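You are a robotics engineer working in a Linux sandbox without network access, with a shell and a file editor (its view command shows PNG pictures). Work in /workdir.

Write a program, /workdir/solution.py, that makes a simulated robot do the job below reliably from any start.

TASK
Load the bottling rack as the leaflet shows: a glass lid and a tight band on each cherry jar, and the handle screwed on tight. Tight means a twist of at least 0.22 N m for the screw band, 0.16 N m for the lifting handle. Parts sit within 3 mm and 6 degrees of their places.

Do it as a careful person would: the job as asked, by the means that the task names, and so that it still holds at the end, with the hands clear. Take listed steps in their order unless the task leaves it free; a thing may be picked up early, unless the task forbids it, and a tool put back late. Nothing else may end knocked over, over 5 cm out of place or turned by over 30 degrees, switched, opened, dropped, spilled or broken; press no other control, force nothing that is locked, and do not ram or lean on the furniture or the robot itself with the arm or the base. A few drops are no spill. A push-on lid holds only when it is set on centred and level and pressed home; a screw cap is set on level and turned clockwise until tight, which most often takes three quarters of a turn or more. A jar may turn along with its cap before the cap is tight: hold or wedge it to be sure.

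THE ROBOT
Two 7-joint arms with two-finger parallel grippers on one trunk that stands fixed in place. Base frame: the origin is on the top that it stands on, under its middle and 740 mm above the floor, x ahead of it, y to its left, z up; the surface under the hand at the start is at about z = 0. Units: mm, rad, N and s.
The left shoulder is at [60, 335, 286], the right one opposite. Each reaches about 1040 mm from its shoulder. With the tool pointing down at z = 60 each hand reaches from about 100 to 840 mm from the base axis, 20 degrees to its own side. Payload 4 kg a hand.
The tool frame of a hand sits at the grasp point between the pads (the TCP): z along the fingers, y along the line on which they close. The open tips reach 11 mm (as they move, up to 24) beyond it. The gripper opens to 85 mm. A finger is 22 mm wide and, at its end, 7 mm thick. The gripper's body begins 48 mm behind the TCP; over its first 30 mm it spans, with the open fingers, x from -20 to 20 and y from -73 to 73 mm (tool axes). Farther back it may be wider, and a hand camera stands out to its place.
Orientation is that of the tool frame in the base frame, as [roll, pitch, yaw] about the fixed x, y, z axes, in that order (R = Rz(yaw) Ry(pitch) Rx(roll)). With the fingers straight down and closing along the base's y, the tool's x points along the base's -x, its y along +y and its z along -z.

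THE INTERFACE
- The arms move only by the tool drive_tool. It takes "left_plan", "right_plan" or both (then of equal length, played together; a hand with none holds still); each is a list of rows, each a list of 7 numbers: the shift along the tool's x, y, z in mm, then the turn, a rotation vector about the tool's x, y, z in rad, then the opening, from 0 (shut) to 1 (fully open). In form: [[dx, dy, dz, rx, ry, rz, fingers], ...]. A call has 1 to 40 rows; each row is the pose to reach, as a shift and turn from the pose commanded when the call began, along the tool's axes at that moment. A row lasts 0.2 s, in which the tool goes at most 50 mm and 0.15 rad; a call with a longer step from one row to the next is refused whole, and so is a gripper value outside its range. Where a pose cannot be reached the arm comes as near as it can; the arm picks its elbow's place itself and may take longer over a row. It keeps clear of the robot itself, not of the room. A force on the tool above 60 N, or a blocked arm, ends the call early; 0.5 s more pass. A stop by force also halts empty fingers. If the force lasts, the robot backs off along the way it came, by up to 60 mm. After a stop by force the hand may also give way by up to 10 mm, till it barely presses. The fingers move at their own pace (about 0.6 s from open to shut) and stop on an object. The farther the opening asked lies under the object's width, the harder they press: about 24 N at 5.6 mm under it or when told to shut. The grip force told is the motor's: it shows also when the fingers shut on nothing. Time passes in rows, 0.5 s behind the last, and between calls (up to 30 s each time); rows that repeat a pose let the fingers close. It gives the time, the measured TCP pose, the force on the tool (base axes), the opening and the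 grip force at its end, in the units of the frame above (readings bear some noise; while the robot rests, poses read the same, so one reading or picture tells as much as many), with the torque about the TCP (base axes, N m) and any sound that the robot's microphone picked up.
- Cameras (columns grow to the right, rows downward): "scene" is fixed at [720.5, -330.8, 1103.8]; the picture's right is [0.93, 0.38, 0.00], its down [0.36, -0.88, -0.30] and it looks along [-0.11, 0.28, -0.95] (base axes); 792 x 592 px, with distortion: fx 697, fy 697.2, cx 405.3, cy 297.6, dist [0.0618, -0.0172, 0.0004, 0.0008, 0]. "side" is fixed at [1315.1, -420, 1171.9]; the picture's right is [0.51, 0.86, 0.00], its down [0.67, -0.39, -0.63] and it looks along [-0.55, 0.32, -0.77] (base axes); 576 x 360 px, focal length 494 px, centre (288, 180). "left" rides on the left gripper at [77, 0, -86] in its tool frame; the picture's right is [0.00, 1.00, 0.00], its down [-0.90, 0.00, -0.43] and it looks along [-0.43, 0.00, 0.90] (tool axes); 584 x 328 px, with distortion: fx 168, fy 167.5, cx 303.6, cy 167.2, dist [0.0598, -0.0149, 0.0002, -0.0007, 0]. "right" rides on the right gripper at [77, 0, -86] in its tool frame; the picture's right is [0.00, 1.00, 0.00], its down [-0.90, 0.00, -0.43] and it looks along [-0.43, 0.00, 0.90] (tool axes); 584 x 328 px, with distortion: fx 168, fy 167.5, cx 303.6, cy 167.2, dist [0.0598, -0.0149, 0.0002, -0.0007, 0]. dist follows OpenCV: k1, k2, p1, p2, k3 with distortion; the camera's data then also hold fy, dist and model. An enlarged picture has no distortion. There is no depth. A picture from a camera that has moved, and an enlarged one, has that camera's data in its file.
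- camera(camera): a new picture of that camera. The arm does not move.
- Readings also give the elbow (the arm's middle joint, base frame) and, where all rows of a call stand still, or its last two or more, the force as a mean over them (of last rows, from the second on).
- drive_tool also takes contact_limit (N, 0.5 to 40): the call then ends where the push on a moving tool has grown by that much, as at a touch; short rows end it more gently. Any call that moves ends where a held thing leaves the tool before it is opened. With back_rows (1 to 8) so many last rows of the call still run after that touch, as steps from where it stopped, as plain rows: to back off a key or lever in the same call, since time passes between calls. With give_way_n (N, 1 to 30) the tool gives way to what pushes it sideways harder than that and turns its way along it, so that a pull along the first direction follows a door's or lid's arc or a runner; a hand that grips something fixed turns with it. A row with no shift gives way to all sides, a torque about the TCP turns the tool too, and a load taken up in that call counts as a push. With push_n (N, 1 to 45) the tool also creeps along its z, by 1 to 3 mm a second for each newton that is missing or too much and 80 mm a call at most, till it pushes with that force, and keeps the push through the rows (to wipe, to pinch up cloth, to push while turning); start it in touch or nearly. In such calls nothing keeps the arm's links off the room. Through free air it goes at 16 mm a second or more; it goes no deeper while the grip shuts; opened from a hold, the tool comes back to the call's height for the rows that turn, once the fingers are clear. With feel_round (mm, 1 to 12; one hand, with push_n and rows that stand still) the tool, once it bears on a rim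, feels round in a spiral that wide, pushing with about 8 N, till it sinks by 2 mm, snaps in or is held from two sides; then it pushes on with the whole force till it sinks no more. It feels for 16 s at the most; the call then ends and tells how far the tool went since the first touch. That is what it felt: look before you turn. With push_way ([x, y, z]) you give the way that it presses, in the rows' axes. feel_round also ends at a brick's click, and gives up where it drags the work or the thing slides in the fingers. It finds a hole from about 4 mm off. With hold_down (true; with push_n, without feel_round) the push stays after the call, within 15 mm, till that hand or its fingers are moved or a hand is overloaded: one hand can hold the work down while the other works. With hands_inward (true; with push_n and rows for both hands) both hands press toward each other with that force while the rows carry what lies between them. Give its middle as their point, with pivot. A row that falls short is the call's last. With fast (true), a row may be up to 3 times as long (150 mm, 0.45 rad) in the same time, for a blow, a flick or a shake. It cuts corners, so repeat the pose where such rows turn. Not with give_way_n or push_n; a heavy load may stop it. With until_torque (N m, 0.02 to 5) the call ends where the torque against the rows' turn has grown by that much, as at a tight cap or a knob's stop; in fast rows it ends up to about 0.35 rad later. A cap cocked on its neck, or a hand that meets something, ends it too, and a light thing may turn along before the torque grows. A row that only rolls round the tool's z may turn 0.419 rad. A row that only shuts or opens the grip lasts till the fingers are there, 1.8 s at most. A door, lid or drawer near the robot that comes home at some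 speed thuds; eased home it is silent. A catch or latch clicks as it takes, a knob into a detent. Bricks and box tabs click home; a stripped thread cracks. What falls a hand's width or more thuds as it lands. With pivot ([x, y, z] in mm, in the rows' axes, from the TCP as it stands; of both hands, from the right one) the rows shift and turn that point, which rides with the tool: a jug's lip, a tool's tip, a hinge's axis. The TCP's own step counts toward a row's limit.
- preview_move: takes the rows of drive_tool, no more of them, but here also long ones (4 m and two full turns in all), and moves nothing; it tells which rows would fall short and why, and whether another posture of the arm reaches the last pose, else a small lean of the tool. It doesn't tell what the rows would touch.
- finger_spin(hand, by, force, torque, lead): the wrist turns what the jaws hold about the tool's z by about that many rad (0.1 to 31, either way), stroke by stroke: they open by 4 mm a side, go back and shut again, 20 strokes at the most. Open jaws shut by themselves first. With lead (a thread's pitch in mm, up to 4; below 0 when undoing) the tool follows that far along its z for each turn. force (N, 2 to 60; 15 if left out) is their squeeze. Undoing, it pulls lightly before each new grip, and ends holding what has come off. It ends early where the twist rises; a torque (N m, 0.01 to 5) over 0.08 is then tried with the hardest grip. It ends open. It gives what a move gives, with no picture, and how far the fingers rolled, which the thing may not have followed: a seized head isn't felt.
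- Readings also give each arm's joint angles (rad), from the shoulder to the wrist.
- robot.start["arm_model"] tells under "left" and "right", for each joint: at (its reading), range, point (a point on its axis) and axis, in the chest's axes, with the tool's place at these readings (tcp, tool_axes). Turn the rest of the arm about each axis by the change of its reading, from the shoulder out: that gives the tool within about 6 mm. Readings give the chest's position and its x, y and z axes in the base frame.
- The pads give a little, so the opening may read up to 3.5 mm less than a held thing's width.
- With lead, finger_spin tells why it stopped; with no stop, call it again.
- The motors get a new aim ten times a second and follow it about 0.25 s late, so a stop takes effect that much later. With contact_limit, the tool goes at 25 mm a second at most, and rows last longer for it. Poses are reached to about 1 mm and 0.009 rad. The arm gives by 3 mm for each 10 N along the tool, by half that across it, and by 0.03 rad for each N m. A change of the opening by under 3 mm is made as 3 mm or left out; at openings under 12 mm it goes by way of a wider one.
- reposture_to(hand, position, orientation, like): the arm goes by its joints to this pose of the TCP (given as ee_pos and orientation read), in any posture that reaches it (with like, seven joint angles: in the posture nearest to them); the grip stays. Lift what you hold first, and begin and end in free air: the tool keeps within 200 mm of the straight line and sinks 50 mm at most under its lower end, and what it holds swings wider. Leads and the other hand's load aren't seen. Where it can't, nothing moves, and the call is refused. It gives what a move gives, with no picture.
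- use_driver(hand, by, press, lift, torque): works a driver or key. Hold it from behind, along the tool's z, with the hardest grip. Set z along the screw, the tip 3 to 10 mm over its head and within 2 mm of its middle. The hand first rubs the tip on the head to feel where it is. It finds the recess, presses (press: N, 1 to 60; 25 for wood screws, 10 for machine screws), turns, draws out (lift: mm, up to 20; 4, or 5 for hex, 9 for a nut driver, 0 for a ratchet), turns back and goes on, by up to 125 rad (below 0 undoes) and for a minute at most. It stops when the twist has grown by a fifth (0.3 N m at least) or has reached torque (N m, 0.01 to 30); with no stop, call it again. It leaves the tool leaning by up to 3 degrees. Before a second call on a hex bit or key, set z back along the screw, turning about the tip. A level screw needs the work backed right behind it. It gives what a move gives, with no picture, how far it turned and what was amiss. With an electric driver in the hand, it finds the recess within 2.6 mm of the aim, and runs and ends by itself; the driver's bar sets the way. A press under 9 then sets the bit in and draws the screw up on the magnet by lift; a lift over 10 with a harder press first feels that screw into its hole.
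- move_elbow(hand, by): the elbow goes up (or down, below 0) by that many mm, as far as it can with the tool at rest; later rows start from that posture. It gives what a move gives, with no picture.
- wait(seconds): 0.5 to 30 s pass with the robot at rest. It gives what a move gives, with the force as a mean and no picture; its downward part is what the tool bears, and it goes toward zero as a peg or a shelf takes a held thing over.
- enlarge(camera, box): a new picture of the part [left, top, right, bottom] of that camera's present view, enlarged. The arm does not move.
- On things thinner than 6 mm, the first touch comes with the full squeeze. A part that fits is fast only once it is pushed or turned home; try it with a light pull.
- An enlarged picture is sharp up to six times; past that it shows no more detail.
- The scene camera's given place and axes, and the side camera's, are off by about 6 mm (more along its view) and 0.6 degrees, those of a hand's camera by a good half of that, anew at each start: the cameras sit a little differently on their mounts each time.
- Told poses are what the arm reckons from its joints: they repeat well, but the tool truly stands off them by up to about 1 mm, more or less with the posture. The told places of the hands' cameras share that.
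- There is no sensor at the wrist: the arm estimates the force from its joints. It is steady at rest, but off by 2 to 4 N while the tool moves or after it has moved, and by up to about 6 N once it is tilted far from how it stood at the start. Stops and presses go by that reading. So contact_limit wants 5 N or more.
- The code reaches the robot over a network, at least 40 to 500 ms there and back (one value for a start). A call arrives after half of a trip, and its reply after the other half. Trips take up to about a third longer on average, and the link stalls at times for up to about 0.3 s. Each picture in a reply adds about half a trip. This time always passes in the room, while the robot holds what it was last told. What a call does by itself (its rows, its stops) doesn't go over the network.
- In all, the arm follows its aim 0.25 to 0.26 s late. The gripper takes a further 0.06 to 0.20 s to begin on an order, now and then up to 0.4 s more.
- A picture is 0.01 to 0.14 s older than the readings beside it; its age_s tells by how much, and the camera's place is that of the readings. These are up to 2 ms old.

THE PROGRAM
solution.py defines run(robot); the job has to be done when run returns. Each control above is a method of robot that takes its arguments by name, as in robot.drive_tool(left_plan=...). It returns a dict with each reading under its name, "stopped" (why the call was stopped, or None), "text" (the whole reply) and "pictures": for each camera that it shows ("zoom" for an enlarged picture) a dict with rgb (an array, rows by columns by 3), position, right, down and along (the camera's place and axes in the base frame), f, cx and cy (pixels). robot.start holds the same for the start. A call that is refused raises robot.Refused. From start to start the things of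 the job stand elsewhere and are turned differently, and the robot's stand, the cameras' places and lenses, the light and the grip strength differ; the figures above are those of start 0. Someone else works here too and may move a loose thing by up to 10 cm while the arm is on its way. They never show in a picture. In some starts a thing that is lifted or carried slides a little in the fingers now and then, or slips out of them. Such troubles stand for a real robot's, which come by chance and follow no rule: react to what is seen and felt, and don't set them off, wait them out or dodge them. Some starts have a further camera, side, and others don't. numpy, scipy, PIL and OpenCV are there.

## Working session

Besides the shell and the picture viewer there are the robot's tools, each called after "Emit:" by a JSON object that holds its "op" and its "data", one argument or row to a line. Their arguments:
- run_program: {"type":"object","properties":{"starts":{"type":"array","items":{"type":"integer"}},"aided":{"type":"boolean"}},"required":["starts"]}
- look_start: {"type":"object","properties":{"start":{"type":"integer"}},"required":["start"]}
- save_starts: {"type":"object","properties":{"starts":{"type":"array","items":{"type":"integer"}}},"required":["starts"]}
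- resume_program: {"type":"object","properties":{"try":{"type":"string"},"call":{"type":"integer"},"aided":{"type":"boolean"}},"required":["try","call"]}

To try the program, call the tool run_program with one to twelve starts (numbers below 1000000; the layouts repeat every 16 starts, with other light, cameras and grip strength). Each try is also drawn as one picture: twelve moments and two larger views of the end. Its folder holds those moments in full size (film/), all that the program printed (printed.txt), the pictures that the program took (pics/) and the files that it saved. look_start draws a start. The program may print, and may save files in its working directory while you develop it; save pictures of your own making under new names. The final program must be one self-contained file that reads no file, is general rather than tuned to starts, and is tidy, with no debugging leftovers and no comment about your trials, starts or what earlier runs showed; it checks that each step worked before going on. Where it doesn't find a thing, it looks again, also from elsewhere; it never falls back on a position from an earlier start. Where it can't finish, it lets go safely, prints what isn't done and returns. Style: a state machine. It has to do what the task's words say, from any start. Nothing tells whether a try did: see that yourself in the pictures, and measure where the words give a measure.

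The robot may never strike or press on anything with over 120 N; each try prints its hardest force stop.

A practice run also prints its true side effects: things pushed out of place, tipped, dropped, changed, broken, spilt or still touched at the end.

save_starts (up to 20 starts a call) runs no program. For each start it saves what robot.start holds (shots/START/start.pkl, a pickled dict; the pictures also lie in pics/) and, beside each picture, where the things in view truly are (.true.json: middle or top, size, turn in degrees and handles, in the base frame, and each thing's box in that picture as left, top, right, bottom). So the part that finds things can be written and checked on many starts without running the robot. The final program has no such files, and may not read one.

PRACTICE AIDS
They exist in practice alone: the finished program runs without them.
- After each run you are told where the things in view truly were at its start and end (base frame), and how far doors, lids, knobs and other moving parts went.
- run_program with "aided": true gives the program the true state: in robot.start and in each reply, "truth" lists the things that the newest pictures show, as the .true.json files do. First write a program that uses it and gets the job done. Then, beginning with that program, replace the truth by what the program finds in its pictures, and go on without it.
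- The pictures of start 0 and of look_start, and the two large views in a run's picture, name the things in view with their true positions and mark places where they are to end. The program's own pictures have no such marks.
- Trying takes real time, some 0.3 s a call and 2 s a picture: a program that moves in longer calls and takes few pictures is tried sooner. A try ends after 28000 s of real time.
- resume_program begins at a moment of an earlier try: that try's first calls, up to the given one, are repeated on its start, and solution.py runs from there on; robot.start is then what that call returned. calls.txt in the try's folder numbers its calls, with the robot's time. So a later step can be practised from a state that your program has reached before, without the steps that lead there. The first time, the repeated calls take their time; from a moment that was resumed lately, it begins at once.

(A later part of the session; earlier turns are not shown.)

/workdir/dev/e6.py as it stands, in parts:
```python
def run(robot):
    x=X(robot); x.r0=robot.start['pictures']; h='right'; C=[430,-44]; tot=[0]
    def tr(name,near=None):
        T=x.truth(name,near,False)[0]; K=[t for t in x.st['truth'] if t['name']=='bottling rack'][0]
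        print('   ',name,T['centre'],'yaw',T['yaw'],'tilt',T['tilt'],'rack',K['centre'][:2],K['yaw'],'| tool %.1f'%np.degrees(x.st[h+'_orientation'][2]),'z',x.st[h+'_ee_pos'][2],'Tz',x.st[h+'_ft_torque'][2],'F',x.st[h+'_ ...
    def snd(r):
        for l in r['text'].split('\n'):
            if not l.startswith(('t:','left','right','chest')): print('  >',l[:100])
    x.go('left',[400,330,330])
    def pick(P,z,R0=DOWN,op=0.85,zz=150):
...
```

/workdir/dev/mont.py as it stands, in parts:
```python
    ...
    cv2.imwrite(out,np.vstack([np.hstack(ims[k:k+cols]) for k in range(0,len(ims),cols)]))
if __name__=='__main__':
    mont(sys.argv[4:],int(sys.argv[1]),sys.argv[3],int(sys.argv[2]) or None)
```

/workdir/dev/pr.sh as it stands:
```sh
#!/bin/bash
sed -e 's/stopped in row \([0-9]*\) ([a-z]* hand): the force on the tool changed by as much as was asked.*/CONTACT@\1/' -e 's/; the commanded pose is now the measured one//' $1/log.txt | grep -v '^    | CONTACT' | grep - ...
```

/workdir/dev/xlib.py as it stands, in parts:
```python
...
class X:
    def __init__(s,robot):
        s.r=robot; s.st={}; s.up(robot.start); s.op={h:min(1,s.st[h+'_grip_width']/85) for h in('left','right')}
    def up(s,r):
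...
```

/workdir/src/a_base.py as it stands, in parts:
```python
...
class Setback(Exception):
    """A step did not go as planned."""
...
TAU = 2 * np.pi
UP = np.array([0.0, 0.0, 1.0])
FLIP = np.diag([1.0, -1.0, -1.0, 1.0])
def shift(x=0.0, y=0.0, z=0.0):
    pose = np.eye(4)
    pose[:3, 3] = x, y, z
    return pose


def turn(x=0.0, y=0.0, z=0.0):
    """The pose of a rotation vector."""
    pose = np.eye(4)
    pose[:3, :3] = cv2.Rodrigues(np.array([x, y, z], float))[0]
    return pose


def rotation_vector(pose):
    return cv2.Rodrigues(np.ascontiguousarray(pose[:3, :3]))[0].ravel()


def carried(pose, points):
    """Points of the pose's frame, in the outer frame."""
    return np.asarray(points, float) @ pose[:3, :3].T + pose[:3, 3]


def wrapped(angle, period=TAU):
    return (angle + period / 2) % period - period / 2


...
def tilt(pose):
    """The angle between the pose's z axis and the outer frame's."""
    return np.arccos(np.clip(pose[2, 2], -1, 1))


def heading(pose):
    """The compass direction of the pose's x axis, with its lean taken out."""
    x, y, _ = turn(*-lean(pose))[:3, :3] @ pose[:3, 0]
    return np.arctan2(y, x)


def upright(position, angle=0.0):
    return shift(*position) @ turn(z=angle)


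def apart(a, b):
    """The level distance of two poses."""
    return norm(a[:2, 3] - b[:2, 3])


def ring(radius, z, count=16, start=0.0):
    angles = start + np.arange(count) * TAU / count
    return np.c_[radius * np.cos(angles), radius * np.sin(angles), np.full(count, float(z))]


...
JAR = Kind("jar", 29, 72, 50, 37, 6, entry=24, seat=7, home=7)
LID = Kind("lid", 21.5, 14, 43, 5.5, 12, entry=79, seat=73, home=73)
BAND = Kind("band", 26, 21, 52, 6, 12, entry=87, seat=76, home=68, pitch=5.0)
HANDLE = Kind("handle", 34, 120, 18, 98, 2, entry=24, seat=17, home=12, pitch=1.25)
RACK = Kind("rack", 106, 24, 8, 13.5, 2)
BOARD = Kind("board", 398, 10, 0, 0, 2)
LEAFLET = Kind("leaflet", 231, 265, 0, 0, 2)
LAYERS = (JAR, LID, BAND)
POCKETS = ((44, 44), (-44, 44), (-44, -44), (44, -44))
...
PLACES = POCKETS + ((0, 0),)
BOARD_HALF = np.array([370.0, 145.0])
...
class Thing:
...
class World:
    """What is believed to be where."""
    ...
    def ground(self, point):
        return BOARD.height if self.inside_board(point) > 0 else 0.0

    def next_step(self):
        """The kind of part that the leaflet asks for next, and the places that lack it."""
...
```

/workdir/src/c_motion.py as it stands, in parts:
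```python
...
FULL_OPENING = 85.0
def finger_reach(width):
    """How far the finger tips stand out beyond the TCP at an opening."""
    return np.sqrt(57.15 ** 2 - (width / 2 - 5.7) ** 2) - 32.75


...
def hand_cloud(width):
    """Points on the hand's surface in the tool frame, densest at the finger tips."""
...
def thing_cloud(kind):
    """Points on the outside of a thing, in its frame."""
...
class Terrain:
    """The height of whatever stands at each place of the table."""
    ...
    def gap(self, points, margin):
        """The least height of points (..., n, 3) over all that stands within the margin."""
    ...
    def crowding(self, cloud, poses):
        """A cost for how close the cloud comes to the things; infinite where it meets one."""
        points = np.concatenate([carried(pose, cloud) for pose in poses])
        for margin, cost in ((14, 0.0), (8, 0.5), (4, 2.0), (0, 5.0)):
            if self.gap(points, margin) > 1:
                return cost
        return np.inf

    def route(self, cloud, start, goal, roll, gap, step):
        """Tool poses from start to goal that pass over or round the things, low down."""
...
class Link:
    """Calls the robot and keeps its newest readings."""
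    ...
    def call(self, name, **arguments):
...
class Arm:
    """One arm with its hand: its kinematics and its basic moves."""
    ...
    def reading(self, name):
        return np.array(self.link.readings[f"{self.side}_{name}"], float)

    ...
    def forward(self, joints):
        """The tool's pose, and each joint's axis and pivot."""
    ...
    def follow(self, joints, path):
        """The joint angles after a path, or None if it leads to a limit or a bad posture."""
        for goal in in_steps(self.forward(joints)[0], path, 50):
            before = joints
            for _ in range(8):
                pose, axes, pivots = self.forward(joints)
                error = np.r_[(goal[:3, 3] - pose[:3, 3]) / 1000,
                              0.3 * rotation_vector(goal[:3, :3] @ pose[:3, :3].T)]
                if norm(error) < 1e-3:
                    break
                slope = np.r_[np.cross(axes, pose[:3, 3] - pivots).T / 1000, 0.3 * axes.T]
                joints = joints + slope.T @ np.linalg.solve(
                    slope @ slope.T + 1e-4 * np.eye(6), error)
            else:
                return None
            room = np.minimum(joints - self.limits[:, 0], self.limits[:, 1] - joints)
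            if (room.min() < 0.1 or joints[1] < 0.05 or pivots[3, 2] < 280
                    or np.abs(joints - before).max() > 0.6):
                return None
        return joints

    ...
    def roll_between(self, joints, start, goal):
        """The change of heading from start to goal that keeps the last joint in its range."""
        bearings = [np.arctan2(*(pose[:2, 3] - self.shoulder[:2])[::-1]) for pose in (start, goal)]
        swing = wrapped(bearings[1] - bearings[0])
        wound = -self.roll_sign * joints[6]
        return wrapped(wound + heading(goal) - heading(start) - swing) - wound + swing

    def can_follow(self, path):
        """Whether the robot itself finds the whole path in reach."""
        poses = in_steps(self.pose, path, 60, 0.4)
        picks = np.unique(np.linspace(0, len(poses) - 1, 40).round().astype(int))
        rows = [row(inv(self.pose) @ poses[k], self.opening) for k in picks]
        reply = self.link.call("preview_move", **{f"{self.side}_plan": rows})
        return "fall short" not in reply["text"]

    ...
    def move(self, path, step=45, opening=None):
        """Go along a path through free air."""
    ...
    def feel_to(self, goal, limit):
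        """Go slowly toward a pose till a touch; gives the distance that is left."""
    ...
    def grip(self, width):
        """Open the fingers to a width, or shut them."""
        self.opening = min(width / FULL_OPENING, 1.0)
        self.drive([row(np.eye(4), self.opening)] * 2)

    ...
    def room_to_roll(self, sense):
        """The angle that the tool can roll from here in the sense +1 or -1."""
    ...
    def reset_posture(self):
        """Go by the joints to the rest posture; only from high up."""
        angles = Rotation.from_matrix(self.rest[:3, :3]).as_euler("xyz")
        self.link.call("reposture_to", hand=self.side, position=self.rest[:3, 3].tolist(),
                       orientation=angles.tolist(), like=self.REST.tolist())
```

```bash
cd /workdir/src && sed -i 's/REST = np.array(.*/REST = np.array([-0.6, 0.03, 0.0, 1.66, 0.0, 1.45, 0.0])/; s/joints\[1\] < 0.05/joints[1] < -0.3/' c_motion.py && cat > d_plan.py <<'E'

# ------------------------------------------------------------------------------- planning

PLAY = 14           # the fingers open this much wider than a thing
LIFT = 16           # a thing is raised this far before it travels
HOVER = 9           # and stops this far over its seat
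FIRST_TURN = 0.9    # takes a screwed part into its thread
FLAT = np.radians(3.5)


@dataclass
class Plan:
    """How one thing is taken and where it is set down."""
    arm: Arm
    thing: Thing
    hold: np.ndarray            # the tool's pose in the thing's frame
    goal: np.ndarray = None     # the thing's pose when it is set down
    place: int = None           # on the rack; None for a free spot
    cost: float = 0.0

    @property
    def kind(self):
        return self.thing.kind

    @property
    def grasp(self):
        return self.thing.pose @ self.hold

    @property
    def release(self):
        return self.goal @ self.hold

    @property
    def hover(self):
        rise = HOVER if self.place is None else HOVER + self.kind.entry - self.kind.seat
        return self.goal @ shift(z=rise) @ self.hold

    @property
    def load(self):
        """Points on the hand and on the thing that it holds, in the tool frame."""
        return np.r_[hand_cloud(self.kind.width), carried(inv(self.hold), thing_cloud(self.kind))]


def hold_on(kind, angle, pitch=0.0):
    """The tool's pose in a thing's frame, for a heading and a lean about the line of closing."""
    tip = max(kind.tip, 4 + 11 * abs(np.sin(pitch)))
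    return (turn(z=angle + (np.pi / 2 if kind is RACK else 0)) @ shift(z=tip) @ turn(y=pitch)
            @ FLIP @ shift(z=-finger_reach(kind.width)))


def drawn_back(tool, kind):
    """The pose behind a grasp from which the hand's camera has the whole thing before it."""
    return tool @ shift(z=-(kind.height - kind.tip + 45))


def headings(kind):
    return np.arange(kind.sides) * TAU / kind.sides


class Planner:
    """Chooses the arm, the grasp, the place and the way."""

    def __init__(self, world, arms):
        self.world, self.arms = world, arms

    def terrain(self, without=None):
        return Terrain([thing for thing in self.world.things() if thing is not without])

    def travel(self, arm, joints, goal, terrain, load=None):
        """The way to a tool pose and the joint angles at its end, or None for both."""
        start = arm.forward(joints)[0]
        roll = arm.roll_between(joints, start, goal)
        if load is None:
            path = terrain.route(hand_cloud(FULL_OPENING), start, goal, roll, gap=30, step=45)
        else:
            path = terrain.route(load, start, goal, roll, gap=11, step=30)
        joints = arm.follow(joints, path)
        return (None, None) if joints is None else (path, joints)

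    def hand_cost(self, arm, tool, kind, terrain):
        """A cost for taking or leaving a thing at a tool pose."""
        back = drawn_back(tool, kind)
        strain = arm.strain(tool, back)
        if strain == np.inf:
            return strain
        between = shift(*(back[:3, 3] - tool[:3, 3]) / 3) @ tool
        cloud = np.r_[hand_cloud(kind.width), hand_cloud(kind.width + PLAY)]
        return strain + terrain.crowding(cloud, (tool, between, back))

    def grasps(self, thing, terrain, pitches):
        """Plans without a goal, one for each way to take the thing."""
        plans = []
        for arm, angle, pitch in itertools.product(self.arms, headings(thing.kind), pitches):
            plan = Plan(arm, thing, hold_on(thing.kind, angle, pitch))
            plan.cost = self.hand_cost(arm, plan.grasp, thing.kind, terrain)
            if plan.cost < np.inf:
                roll = arm.roll_between(arm.joints, arm.pose, plan.grasp)
                wound = abs(roll - arm.roll_sign * arm.joints[6])
                plan.cost += (3 * abs(pitch) + 1.5 * tilt(plan.grasp @ FLIP) + 0.4 * abs(roll)
                              + max(0, wound - 2) + (1.5 if arm.resting else 0))
                plans.append(plan)
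        return sorted(plans, key=lambda plan: plan.cost)

    def with_goal(self, plan, goal, place, terrain):
        """The plan completed by a goal."""
        plan = Plan(plan.arm, plan.thing, plan.hold, goal, place, plan.cost)
        roll = wrapped(heading(plan.release) - heading(plan.grasp))
        plan.cost += 0.6 * abs(roll) + self.hand_cost(plan.arm, plan.release, plan.kind, terrain)
        return plan

    def carry(self, plan, joints, terrain):
        """The way from a grasp to the hover over the goal, if the arm can finish from there."""
        arm = plan.arm
        lifted = shift(z=LIFT) @ arm.forward(joints)[0]
        joints = arm.follow(joints, [lifted])
        if joints is None:
            return None
        path, joints = self.travel(arm, joints, plan.hover, terrain, plan.load)
        if path is None:
            return None
        screwed = plan.kind.pitch and plan.place is not None
        last = plan.release @ turn(z=FIRST_TURN if screwed else 0)
        if arm.follow(joints, [plan.release, last, drawn_back(last, plan.kind)]) is None:
            return None
        return [lifted, *path]

    def first_feasible(self, plans, terrain):
        """The cheapest plan that the arm can carry out from where it is."""
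        surroundings = self.terrain()
        for plan in sorted((p for p in plans if p.cost < np.inf), key=lambda p: p.cost)[:40]:
            arm = plan.arm
            way, joints = self.travel(arm, arm.joints, drawn_back(plan.grasp, plan.kind),
                                      surroundings)
            joints = arm.follow(joints, [plan.grasp]) if way else None
            onward = self.carry(plan, joints, terrain) if joints is not None else None
            if onward and arm.can_follow([*way, plan.grasp, *onward, plan.release]):
                return plan
        return None

    def fitting(self, thing, places):
        """A plan that takes a flat-lying part straight to a place on the rack."""
        if tilt(thing.pose) > FLAT:
            return None
        kind, terrain = thing.kind, self.terrain(without=thing)
        grasps = self.grasps(thing, terrain, [0.0])[:10]
        seats = {place: self.world.seat(place, kind.seat) for place in places}
        for place in sorted(places, key=lambda place: -apart(seats[place], thing.pose)):
            plan = self.first_feasible(
                [self.with_goal(grasp, seats[place] @ turn(z=angle), place, terrain)
                 for grasp in grasps for angle in headings(kind)], terrain)
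            if plan:
                return plan
        return None

    def free_spots(self, thing, places):
        """Clear, flat spots on the board from which the part can be taken to the rack."""
        world, kind = self.world, thing.kind
        others = [other for other in world.things() if other not in (thing, world.board)]
        terrain = Terrain(others)
        seats = [world.seat(place, kind.seat) @ hold_on(kind, 0) for place in places]
        spots = []
        for x, y in itertools.product(*(np.arange(40 - half, half - 39, 15) for half in BOARD_HALF)):
            spot = upright(carried(world.board.pose, (x, y, BOARD.height)))
            tool = spot @ hold_on(kind, 0)
            strain = min(arm.strain(tool, drawn_back(tool, kind)) + min(map(arm.strain, seats))
                         for arm in self.arms)
            disc = np.concatenate([ring(radius, 5, 24) for radius in (0, 12, 24, kind.radius + 8)])
            cost = terrain.crowding(disc, [spot])
            if cost + strain < np.inf and apart(spot, thing.pose) > 30:
                spots.append((2 * (cost + strain) + apart(spot, thing.pose) / 60
                              + apart(spot, world.rack.pose) / 150, spot))
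        return self.spread(spots)

    def rack_spots(self):
        """Clear spots near the rack where it stands level and firm."""
        world, rack = self.world, self.world.rack
        terrain = Terrain([t for t in world.things() if t not in (rack, world.board)])
        spots = []
        for x, y in itertools.product(np.arange(-160, 161, 8), repeat=2):
            position = rack.pose[:3, 3] + (x, y, 0)
            spot = upright((*position[:2], world.ground(position)), heading(rack.pose))
            if self.stands_firm(spot, spare=8):
                cost = terrain.crowding(thing_cloud(RACK) + 5 * UP, [spot])
                if cost < np.inf:
                    spots.append((cost + np.hypot(x, y) / 15, spot))
        return self.spread(spots)

    def stands_firm(self, pose, spare=0):
        """Whether a rack at this pose takes a push on every pocket without rocking."""
        depth = self.world.inside_board
        pockets = [depth(point) for point in carried(pose, np.c_[POCKETS, np.zeros(4)])]
        rim = [depth(point) for point in carried(pose, thing_cloud(RACK))]
        return tilt(pose) < np.radians(2) and (min(pockets) > spare - 20 or max(rim) < -spare)

    @staticmethod
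    def spread(spots, count=5):
        """The cheapest spots, no two of them close together."""
        chosen = []
        for cost, spot in sorted(spots, key=lambda pair: pair[0]):
            if len(chosen) < count and all(apart(spot, other) > 40 for _, other in chosen):
                chosen.append((cost, spot))
        return chosen

    def settings(self, grasp, spots, terrain):
        """Plans that set a grasped thing on the spots; a lid or band may drop the last bit."""
        kind, plans = grasp.kind, []
        pitch = -rotation_vector(inv(hold_on(kind, heading(grasp.hold))) @ grasp.hold)[1]
        for (cost, spot), share in itertools.product(spots, (0, 0.5, 1)):
            rest = np.clip(-share * pitch, -0.35, 0.35)
            if share and (abs(pitch) < 0.1 or kind not in (LID, BAND)):
                continue
            for roll in (0,) if kind is RACK else (0, -0.7, 0.7):
                goal = (upright(spot[:3, 3], heading(grasp.thing.pose) + roll)
                        @ turn(z=heading(grasp.hold)) @ turn(y=rest) @ turn(z=-heading(grasp.hold)))
                low = carried(goal, thing_cloud(kind))[:, 2].min()
                plan = self.with_goal(grasp, shift(z=spot[2, 3] - low) @ goal, None, terrain)
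                plan.cost += cost + 4 * abs(rest)
                plans.append(plan)
        return plans

    def staging(self, thing, places):
        """A plan that moves a thing to a spot where it lies flat and in good reach."""
        terrain = self.terrain(without=thing)
        spots = self.rack_spots() if thing.kind is RACK else self.free_spots(thing, places)
        pitches = np.radians([0] if thing.kind is RACK else np.arange(-50, 51, 10))
        return self.first_feasible(
            [plan for grasp in self.grasps(thing, terrain, pitches)[:12]
             for plan in self.settings(grasp, spots, terrain)], terrain)

E
cat > e_job.py <<'E'

# ------------------------------------------------------------------------------- the job

class State(Enum):
    SURVEY = auto()
    CHOOSE = auto()
    APPROACH = auto()
    GRASP = auto()
    CARRY = auto()
    SET_DOWN = auto()
    TIGHTEN = auto()
    LET_GO = auto()
    RECOVER = auto()
    INSPECT = auto()
    FINISH = auto()


class Job:
    """The state machine: each state is a method that gives the next state."""
    SETBACKS = 30
    MOVES = 90

    def __init__(self, robot):
        self.link = Link(robot)
        self.arms = [Arm(self.link, side) for side in ("right", "left")]
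        self.world = World()
        self.planner = Planner(self.world, self.arms)
        self.eyes = Eyes(self.link, self.world)
        self.plan = None
        self.holding = False
        self.count = Counter()

    def run(self):
        state = State.SURVEY
        while state is not State.FINISH:
            try:
                state = getattr(self, state.name.lower())()
            except Setback as setback:
                print(f"{state.name.lower()}: {setback}")
                self.count["setbacks"] += 1
                state = State.RECOVER
            if self.count["setbacks"] > self.SETBACKS or self.count["moves"] > self.MOVES:
                state = State.FINISH
        self.finish()

    # Moves that several states share.

    def go(self, arm, goal, opening=None):
        """Take the empty hand to a pose."""
        path, _ = self.planner.travel(arm, arm.joints, goal, self.planner.terrain())
        if path is None:
            raise Setback(f"the {arm.side} arm has no way to its next pose")
        arm.move(path, opening=opening)

    def park(self, arm):
        """Take an empty hand aside and bring its arm into the rest posture."""
        if arm.resting:
            return
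        pose, terrain = arm.pose, self.planner.terrain()
        inward = arm.shoulder[:2] + (pose[:2, 3] - arm.shoulder[:2]) * 400 / norm(
            pose[:2, 3] - arm.shoulder[:2])
        for goal in (arm.rest, upright((*inward, arm.rest[2, 3]), heading(pose)) @ FLIP):
            path, _ = self.planner.travel(arm, arm.joints, goal, terrain)
            if path and arm.can_follow(path):
                arm.move(path, opening=FULL_OPENING)
                break
        else:
            arm.move([shift(z=max(0, arm.rest[2, 3] - pose[2, 3])) @ pose])
        if not arm.resting:
            arm.reset_posture()

    def take_turn(self, arm):
        """Clear the table for one arm."""
        for other in self.arms:
            if other is not arm:
                self.park(other)

    def views(self, arm, point, height, angles):
        """Take the hand in turn to those poses over a point that it can reach."""
        bearing = np.arctan2(*(point[:2] - arm.shoulder[:2])[::-1])
        for angle in angles:
            goal = upright((*point[:2], height), bearing + angle) @ FLIP @ shift(x=-25)
            path, _ = self.planner.travel(arm, arm.joints, goal, self.planner.terrain())
            if path and arm.can_follow(path):
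                arm.move(path, opening=FULL_OPENING)
                yield

    def calibrate(self, arm):
        """Find how the hand's camera sits, from views of the rack all round."""
        self.take_turn(arm)
        views = self.views(arm, self.world.rack.pose[:3, 3], 190, (-1.9, 0.0, 1.9))
        if not self.eyes.calibrate(arm, views):
            raise Setback(f"the {arm.side} hand's camera doesn't find the rack")

    def check_hold(self):
        if abs(self.plan.arm.width - self.plan.kind.width + 0.5) > 3.5:
            raise Setback(f"the {self.plan.kind.name} is not in the fingers")

    # The states.

    def survey(self):
        """With both arms aside, find everything on the table."""
        for arm in self.arms:
            if self.world.rack is None and arm.pose[2, 3] < arm.rest[2, 3] - 20:
                arm.move([shift(z=arm.rest[2, 3] - arm.pose[2, 3]) @ arm.pose])
            self.park(arm)
        self.eyes.survey()
        return State.CHOOSE

    def choose(self):
        """Plan the next move that the leaflet asks for."""
        world, planner = self.world, self.planner
        kind, places = world.next_step()
        if kind is None:
            return State.INSPECT
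        if not any(world.stacks) and not planner.stands_firm(world.rack.pose):
            self.plan = planner.staging(world.rack, [])
            if self.plan:
                return State.APPROACH
        busy = [arm for arm in self.arms if not arm.resting]
        parts = [thing for thing in world.loose if thing.kind is kind]
        parts.sort(key=lambda thing: apart(thing.pose, world.rack.pose) + sum(
            min(200, 100 * arm.strain(thing.pose @ hold_on(kind, 0))) for arm in busy))
        for thing in parts:
            self.plan = planner.fitting(thing, places) or planner.staging(thing, places)
            if self.plan:
                return State.APPROACH
        raise Setback(f"no {kind.name} can be reached" if parts else f"no {kind.name} is in sight")

    def approach(self):
        """Go before the thing and look where exactly it is."""
        plan, arm = self.plan, self.plan.arm
        if not self.eyes.calibrated(arm):
            self.calibrate(arm)
            return State.CHOOSE
        self.count["moves"] += 1
        self.take_turn(arm)
        self.go(arm, drawn_back(plan.grasp, plan.kind), opening=plan.kind.width + PLAY)
        planned, was_flat = plan.grasp, tilt(plan.thing.pose) <= FLAT
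        self.eyes.look_at(arm, plan.thing)
        terrain = self.planner.terrain(without=plan.thing)
        if (norm(plan.grasp[:3, 3] - planned[:3, 3]) > 20 or tilt(inv(planned) @ plan.grasp) > 0.2
                or was_flat != (tilt(plan.thing.pose) <= FLAT)
                or self.planner.hand_cost(arm, plan.grasp, plan.kind, terrain) == np.inf):
            return State.CHOOSE
        return State.GRASP

    def grasp(self):
        plan, arm = self.plan, self.plan.arm
        over = plan.grasp @ shift(z=-(plan.kind.height - plan.kind.tip + 8))
        arm.move([over], step=25)
        for _ in range(2):
            left = arm.feel_to(plan.grasp, 9)
            if left < 2:
                break
        else:
            raise Setback(f"the fingers met something {left:.0f} mm before the grasp")
        arm.grip(0)
        self.check_hold()
        self.holding = True
        return State.CARRY

    def carry(self):
        plan, arm = self.plan, self.plan.arm
        path = self.planner.carry(plan, arm.joints, self.planner.terrain(without=plan.thing))
        if path is None:
            raise Setback(f"there is no way to carry the {plan.kind.name}")
        arm.move(path, step=30)
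        self.check_hold()
        return State.SET_DOWN

    def aim(self):
        """Look how the thing sits in the hand and where its seat is, and hover over that."""
        plan, arm = self.plan, self.plan.arm
        for _ in range(3):
            plan.hold = self.eyes.look_in_hand(arm, plan.kind, plan.hold)
            if plan.place is not None:
                seat = self.eyes.look_at_seat(arm, plan.kind, plan.hold, plan.place)
                angle = heading(arm.pose @ inv(plan.hold)) - heading(seat)
                if plan.kind in (JAR, HANDLE):
                    angle -= wrapped(angle, TAU / plan.kind.sides)
                plan.goal = seat @ turn(z=angle)
            error = inv(arm.pose) @ plan.hover
            arm.move([plan.hover], step=15)
            self.check_hold()
            if plan.place is None or norm(error[:3, 3]) < 5 and tilt(error) < 0.06:
                return

    def set_down(self):
        """Lower the thing till it bears, and make sure that it went in."""
        plan, arm = self.plan, self.plan.arm
        for _ in range(3):
            self.aim()
            if plan.place is None:
                arm.feel_to(shift(z=-4) @ plan.release, 12 if plan.kind is RACK else 7)
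                return State.LET_GO
            for limit in (8, 8, 12):
                proud = arm.feel_to(plan.goal @ shift(z=-5) @ plan.hold, limit) - 5
                if proud < 2:
                    break
            self.check_hold()
            if proud < 2.5:
                return State.TIGHTEN if plan.kind.pitch else State.LET_GO
            print(f"the {plan.kind.name} stands {proud:.0f} mm proud of its seat")
            arm.move([plan.hover], step=15)
        raise Setback(f"the {plan.kind.name} doesn't go into its seat")

    def regrip(self, axis, turned):
        """Open, roll back as far as the wrist goes and take the part again, centred."""
        plan, arm, kind = self.plan, self.plan.arm, self.plan.kind
        arm.grip(FULL_OPENING if kind is HANDLE else kind.width + PLAY)
        depth = min(kind.pitch * turned / TAU, kind.seat - kind.home)
        angle = heading(inv(axis) @ arm.pose)
        centred = axis @ shift(z=-depth) @ hold_on(kind, angle)
        arm.move([centred])
        back = arm.room_to_roll(-1)
        if kind is HANDLE:
            back -= back % np.pi
        if back:
            arm.roll(-back)
        arm.move([centred @ turn(z=-back)])
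        arm.grip(0)
        self.check_hold()

    def tighten(self):
        """Turn a band or the handle clockwise, stroke by stroke, till it is tight."""
        plan, arm, kind = self.plan, self.plan.arm, self.plan.kind
        axis, start = plan.goal, arm.pose
        arm.move([axis @ shift(z=-kind.pitch * angle / TAU) @ turn(z=-angle) @ inv(axis) @ start
                  for angle in np.linspace(0, FIRST_TURN, 8)[1:]])
        self.holding = False
        self.world.loose.remove(plan.thing)
        self.world.stacks[plan.place].append(kind)
        turned = FIRST_TURN
        free_run = (kind.seat - kind.home) / kind.pitch * TAU - 0.7
        while turned < free_run:
            self.regrip(axis, turned)
            stroke = min(arm.room_to_roll(1), free_run - turned + 0.01)
            if stroke < 0.01:
                raise Setback("the wrist has no room to turn")
            turned += arm.roll(stroke, kind.pitch)[0]
        tight = self.twist_band() if kind is BAND else self.twist_handle(axis, turned)
        if not tight:
            raise Setback(f"the {kind.name} doesn't come tight")
        return State.LET_GO

    def twist_band(self):
        arm = self.plan.arm
        for _ in range(2):
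            reply = self.link.call("finger_spin", hand=arm.side, by=5.0, force=30, torque=0.33,
                                   lead=1.5)
            arm.opening = min(arm.width / FULL_OPENING, 1.0)
            if "rose to the torque" in (reply["stopped"] or ""):
                return True
        return False

    def twist_handle(self, axis, turned):
        arm, limit = self.plan.arm, turned + 2 * TAU
        while turned < limit:
            if arm.room_to_roll(1) < 1.2:
                self.regrip(axis, turned)
            slack = arm.twist
            angle, stopped = arm.roll(min(arm.room_to_roll(1) - 0.3, 2), HANDLE.pitch, rate=0.07,
                                      until_torque=0.4)
            turned += angle
            for _ in range(5 if stopped else 0):
                if arm.twist - slack > 0.5 and arm.twist > 0.45:
                    return True
                turned += arm.roll(0.03)[0]
        return False

    def let_go(self):
        """Open, draw back and look whether the thing stands as it should."""
        plan, arm, world = self.plan, self.plan.arm, self.world
        plan.thing.pose = arm.pose @ inv(plan.hold)
        arm.grip(plan.kind.width + PLAY)
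        self.holding = False
        arm.move([drawn_back(arm.pose, plan.kind)], step=25)
        if plan.place is None:
            position = plan.thing.pose[:3, 3]
            plan.thing.pose = upright((*position[:2], world.ground(position)),
                                      heading(plan.thing.pose))
            self.eyes.look_at(arm, plan.thing)
            return State.CHOOSE
        if plan.thing in world.loose:
            world.loose.remove(plan.thing)
            world.stacks[plan.place].append(plan.kind)
        if not self.eyes.sits_right(arm, plan.place):
            world.stacks[plan.place].pop()
            world.loose.append(plan.thing)
            raise Setback(f"the {plan.kind.name} doesn't sit in its place")
        return State.CHOOSE

    def recover(self):
        """Put down what is held, free the hand and look at everything anew."""
        plan, self.plan = self.plan, None
        if plan:
            arm = plan.arm
            if self.holding and arm.width > plan.kind.width - 4:
                arm.feel_to(shift(z=-130) @ arm.pose, 8)
            self.holding = False
            if arm.width < plan.kind.width + PLAY - 3:
                arm.grip(plan.kind.width + PLAY)
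            arm.move([drawn_back(arm.pose, plan.kind)], step=25)
        return State.SURVEY

    def inspect(self):
        """With the hands clear, look the whole rack over."""
        for arm in self.arms:
            self.park(arm)
        self.eyes.survey()
        return State.FINISH if self.world.next_step()[0] is None else State.CHOOSE

    def finish(self):
        kind, places = self.world.next_step()
        print("The rack is loaded." if kind is None else f"Not done: {len(places)} x {kind.name}")


def run(robot):
    Job(robot).run()
E
cd /workdir && cat > dev/truth_eyes.py <<'E'

# ---- development only: eyes that read the truth, and record the pictures that real eyes would take
import pickle, builtins, time as _time
NAMES = {'cherry jar': JAR, 'glass seal lid': LID, 'screw band': BAND, 'lifting handle': HANDLE,
         'bottling rack': RACK, 'bottling board': BOARD, 'bottling rack leaflet': LEAFLET}
RECORD = []


def true_things(truth):
    out = []
    board = [t for t in truth if t['name'] == 'bottling board']
    if board:
        true_things.board = upright((*board[0]['centre'][:2], 0), np.radians(board[0]['yaw']))
    B = true_things.board
    for t in truth:
        kind = NAMES.get(t['name'])
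        if kind is None: continue
        c = np.array(t['centre'], float)
        if 'pose' in t:
            out.append(Thing(kind, t['pose'].copy())); continue
        if kind in (BOARD, LEAFLET):
            out.append(Thing(kind, upright((c[0], c[1], 0), np.radians(t['yaw'])))); continue
        l = carried(inv(B), c)[:2]; k = np.argmax(np.abs(l) - BOARD_HALF)
        o = B[:3, k] * np.sign(l[k]); ax = np.cross(UP, o) * np.radians(t['tilt'] if t['tilt'] > 1 else 0)
        R = turn(*ax); yaw = np.radians(t['yaw'])
        xs = [(R @ turn(z=a))[:2, 0] for a in yaw + np.linspace(-.3, .3, 61)]
        a = yaw + np.linspace(-.3, .3, 61)[np.argmin([abs(wrapped(np.arctan2(x[1], x[0]) - yaw)) for x in xs])]
        if kind in (LID, BAND): a = heading(B)
        P = shift(*c) @ R @ turn(z=a) @ shift(z=-kind.height / 2)
        if t['tilt'] <= 1:
            for z in (0, 10):
                if abs(P[2, 3] - z) < 1.1: P[2, 3] = z
        out.append(Thing(kind, P))
    return out


class Eyes:
    def __init__(self, link, world):
        self.link, self.world = link, world
        self.done = set(); self.first = link.robot.start['pictures']
        true_things(link.robot.start['truth'])

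    def zoom(self, cam, P, half, tag, arm=None, **meta):
        c = self.first[cam]
        if arm is not None:
            T = arm.pose; pos = carried(T, (77, 0, -86)); ax = np.array([[0, 1, 0], [-.9025, 0, -.431], [-.431, 0, .9025]]) @ T[:3, :3].T
        else:
            pos = c['position']; ax = np.array([c['right'], c['down'], c['along']])
        q = ax @ (np.array(P) - pos); x = q[:2] / q[2]; r2 = x @ x; k = c.get('dist', [0, 0]); x = x * (1 + k[0] * r2 + k[1] * r2 * r2)
        u = c['f'] * x + [c['cx'], c['cy']]; H, W = c['rgb'].shape[:2]; hh = min(max(half * c['f'] / q[2], H / 12), H / 2); hw = hh * W / H
        u = np.clip(u, [hw, hh], [W - hw, H - hh])
        r = self.link.call('enlarge', camera=cam, box=[int(round(b)) for b in (u[0] - hw, u[1] - hh, u[0] + hw, u[1] + hh)])
        self.note(r, 'zoom', cam, tag, arm, **meta)

    def note(self, r, key, cam, tag, arm, **meta):
        pic = r['pictures'].get(key)
        if pic is not None:
            RECORD.append(dict(tag=tag, cam=cam, t=self.link.readings['t'], truth=self.link.readings['truth'], pic={k: v for k, v in pic.items() if k != 'rgb'},
                               tool=None if arm is None else arm.pose, width=None if arm is None else arm.width, stacks=[[k.name for k in s] for s in self.world.stacks], **meta))
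            pickle.dump(RECORD, open('record.pkl', 'wb'))

    def things(self):
        return true_things(self.link.readings['truth'])

    def survey(self):
        w = self.world
        self.note(self.link.call('camera', camera='scene'), 'scene', 'scene', 'survey', None)
        T = self.things()
        for t in T:
            if t.kind is BOARD: w.board = t
            if t.kind is LEAFLET: w.leaflet = t
            if t.kind is RACK: w.rack = t
        if w.leaflet is None:
            self.link.call('camera', camera='side')
            for t in self.things():
                if t.kind is LEAFLET: w.leaflet = t
            if w.leaflet is None: w.leaflet = Thing(LEAFLET, w.board.pose @ shift(370, 274))
        for x in (-300, 0, 300):
            for y in (-110, 110):
                self.zoom('scene', carried(w.board.pose, (x, y, 10)), 170, 'tile')
        parts = [t for t in T if t.kind in (JAR, LID, BAND, HANDLE)]
        w.stacks = [[] for _ in PLACES]
        for place in range(5):
            for kind in (LAYERS if place < 4 else [HANDLE]):
                m = [t for t in parts if t.kind is kind and norm((inv(w.seat(place, kind.home)) @ t.pose)[:3, 3]) < 3.5]
                if not m: break
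                w.stacks[place].append(kind); parts.remove(m[0])
        w.loose = parts

    def calibrated(self, arm): return arm.side in self.done

    def calibrate(self, arm, views):
        for _ in views:
            self.zoom(arm.side, carried(self.world.rack.pose, (0, 0, 10)), 120, 'calib', arm)
        self.done.add(arm.side); return True

    def nearest(self, kind, pose, within):
        m = sorted([t for t in self.things() if t.kind is kind], key=lambda t: norm(t.pose[:3, 3] - pose[:3, 3]))
        if not m or norm(m[0].pose[:3, 3] - pose[:3, 3]) > within: raise Setback(f'the {kind.name} is not where it was')
        P = m[0].pose
        if kind in (LID, BAND): return P @ turn(z=heading(pose) - heading(P))
        d = heading(pose) - heading(P)
        return P @ turn(z=d - wrapped(d, TAU / kind.sides))

    def look_at(self, arm, thing):
        k = thing.kind
        self.zoom(arm.side, carried(thing.pose, (0, 0, k.height / 2)), {JAR: 70, HANDLE: 80, RACK: 110}.get(k, 55), 'look', arm, kind=k.name, guess=thing.pose.copy())
        thing.pose = self.nearest(k, thing.pose, 30)

    def look_in_hand(self, arm, kind, hold):
        P = arm.pose @ inv(hold)
        self.zoom(arm.side, carried(P, (0, 0, kind.height * .55)), {JAR: 55, HANDLE: 70, RACK: 100}.get(kind, 42), 'held', arm, kind=kind.name, guess=P)
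        Q = self.nearest(kind, P, 25)
        d = (inv(arm.pose) @ shift(*(carried(Q, (0, 0, kind.height / 2)) - carried(P, (0, 0, kind.height / 2)))) @ arm.pose)[:3, 3]
        if norm(d) > 2: print('   in hand shift', d.round(1), 'tilt', np.degrees(tilt(Q)).round(), np.degrees(tilt(P)).round())
        return hold @ shift(-d[0], 0, -d[2]) if norm(d) > 1.2 else hold

    def look_at_seat(self, arm, kind, hold, place):
        w = self.world
        self.zoom(arm.side, w.seat(place, kind.seat * .7)[:3, 3], 100, 'seat', arm, kind=kind.name, place=place, hold=hold)
        w.rack.pose = self.nearest(RACK, w.rack.pose, 40)
        return w.seat(place, kind.seat)

    def sits_right(self, arm, place):
        w = self.world; kind = w.stacks[place][-1]
        self.zoom(arm.side, w.seat(place, kind.home + kind.height / 2)[:3, 3], 75, 'placed', arm, kind=kind.name, place=place)
        w.rack.pose = self.nearest(RACK, w.rack.pose, 40)
        d = inv(w.seat(place, kind.home)) @ self.nearest(kind, w.seat(place, kind.home), 60)
        print('   placed', kind.name, d[:3, 3].round(1), 'tilt %.0f yaw %.0f' % (np.degrees(tilt(d)), np.degrees(heading(d))))
        return norm(d[:3, 3]) < 3

E
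cat > dev/trace.py <<'E'

# ---- development only: tracing
import builtins, time as _time, traceback
_LOG = []
def print(*a):
    if not _LOG: _LOG.append(open('log.txt', 'w'))
    builtins.print(*a, file=_LOG[0], flush=True)
def _traced(name):
    f = getattr(Job, name)
    def g(self, *a, **k):
        c = _time.process_time(); t = self.link.readings['t']
        try:
            return f(self, *a, **k)
        finally:
            p = self.plan
            s = ''
            if p and name == 'choose':
                s = '%s %s at %s tilt %.0f -> %s %s pitch %.0f cost %.1f' % (p.arm.side, p.kind.name, p.thing.pose[:3, 3].round(), np.degrees(tilt(p.thing.pose)), p.place, p.goal[:3, 3].round(), np.degrees(tilt(p.hold @ FLIP)), p.cost)
            elif p: s = 'z %.1f w %.1f F %s Tz %.2f q %s' % (p.arm.pose[2, 3], p.arm.width, p.arm.reading('wrist_force').round(), p.arm.twist, p.arm.joints.round(1))
            print('[%.0f +%.0f cpu %.1f] %s' % (t, self.link.readings['t'] - t, _time.process_time() - c, name), s)
    setattr(Job, name, g)
for _s in State:
    _traced(_s.name.lower())
_call = Link.call
def _logged(self, name, **k):
    r = _call(self, name, **k)
    for l in r.get('text', '').split('\n'):
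        if l.startswith('sound') or 'thud' in l or 'crack' in l or 'click' in l or 'out of reach' in l or (name == 'preview_move' and 'short' in l) or l.startswith('fingers rolled'):
            print('    |', name, l[:200])
    if r.get('stopped') and 'as much as was asked' not in r['stopped']: print('    |', name, 'stopped:', r['stopped'])
    if 'truth' in r: _watch(self, r['truth'])
    return r
_seen = {}
def _watch(link, truth):
    tools = [np.array(link.readings[s + '_ee_pos']) for s in ('left', 'right')]
    for t in truth:
        old = _seen.get(t['name'], [])
        c = np.array(t['centre'])
        if _seen.get('init') and min([norm(c - o) for o in old] + [999]) > 6 and min(norm(c - p) for p in tools) > 75:
            print('    * t %.0f' % link.readings['t'], t['name'], 'now at', t['centre'], 'tilt', t['tilt'], 'tools', [p.round() for p in tools])
        _seen.setdefault(t['name'], []).append(c) if min([norm(c - o) for o in old] + [999]) > 1 else None
    _seen['init'] = True
Link.call = _logged
_run = run
def run(robot):
    np.set_printoptions(suppress=True, linewidth=200)
    try:
        _run(robot)
    except Exception:
        print(traceback.format_exc()); builtins.print('CRASH')
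    builtins.print(open('log.txt').read().strip().split('\n')[-2][:100])
E
cat > dev/fake.py <<'E'
"""Kinematic stand-in for the robot, to test the logic.  usage: fake.py LAYOUT..."""
import sys, os, json, pickle, types, numpy as np
def load(parts):
    m = types.ModuleType('sol'); sys.modules['sol'] = m
    exec(compile(''.join(open('/workdir/' + p).read() for p in parts), 'sol', 'exec'), m.__dict__); return m
class Refused(Exception): pass
class Fake:
    Refused = Refused
    def __init__(s, m, n, shuffle=None):
        s.m = m; st = pickle.load(open(f'/workdir/shots/{n}/start.pkl', 'rb')); th = {}
        for c in ['scene', 'side', 'left', 'right']:
            for t in json.load(open(f'/workdir/shots/{n}/pics/000_{c}.true.json'))['things']: th[(t['name'], tuple(t['centre']))] = t
        s.things = m.true_things(list(th.values()))
        if not any(t.kind is m.LEAFLET for t in s.things): s.things.append(m.Thing(m.LEAFLET, m.true_things.board @ m.shift(370, 274)))
        s.start = st; s.t = 0; L = m.Link(s); s.arm = {h: m.Arm(L, h) for h in ('left', 'right')}
        s.q = {h: a.joints for h, a in s.arm.items()}; s.w = {h: 85. for h in s.arm}; s.held = {h: None for h in s.arm}; s.tw = 0
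        s.start.update({k: v for k, v in s.reply().items() if k != 'pictures'})
    def reply(s, stopped=None, text=''):
        m = s.m; r = dict(stopped=stopped, text=text, t=s.t, pictures={}); N = {v: k for k, v in m.NAMES.items()}
        for h, a in s.arm.items():
            T = a.forward(s.q[h])[0]
            r.update({h + '_ee_pos': T[:3, 3], h + '_orientation': m.Rotation.from_matrix(T[:3, :3]).as_euler('xyz'), h + '_joint angles': s.q[h], h + '_grip_width': s.w[h], h + '_wrist_force': [0, 0, 0], h + '_ft_torque': [0, 0, s.tw]})
        r['truth'] = [dict(name=N[t.kind], pose=t.pose, centre=m.carried(t.pose, (0, 0, t.kind.height / 2)), yaw=np.degrees(m.heading(t.pose)), tilt=0) for t in s.things]
        return r
    def ik(s, a, q, G):
        m = s.m
        for _ in range(30):
            T, A, P = a.forward(q); e = np.r_[(G[:3, 3] - T[:3, 3]) / 1000, .3 * m.rotation_vector(G[:3, :3] @ T[:3, :3].T)]
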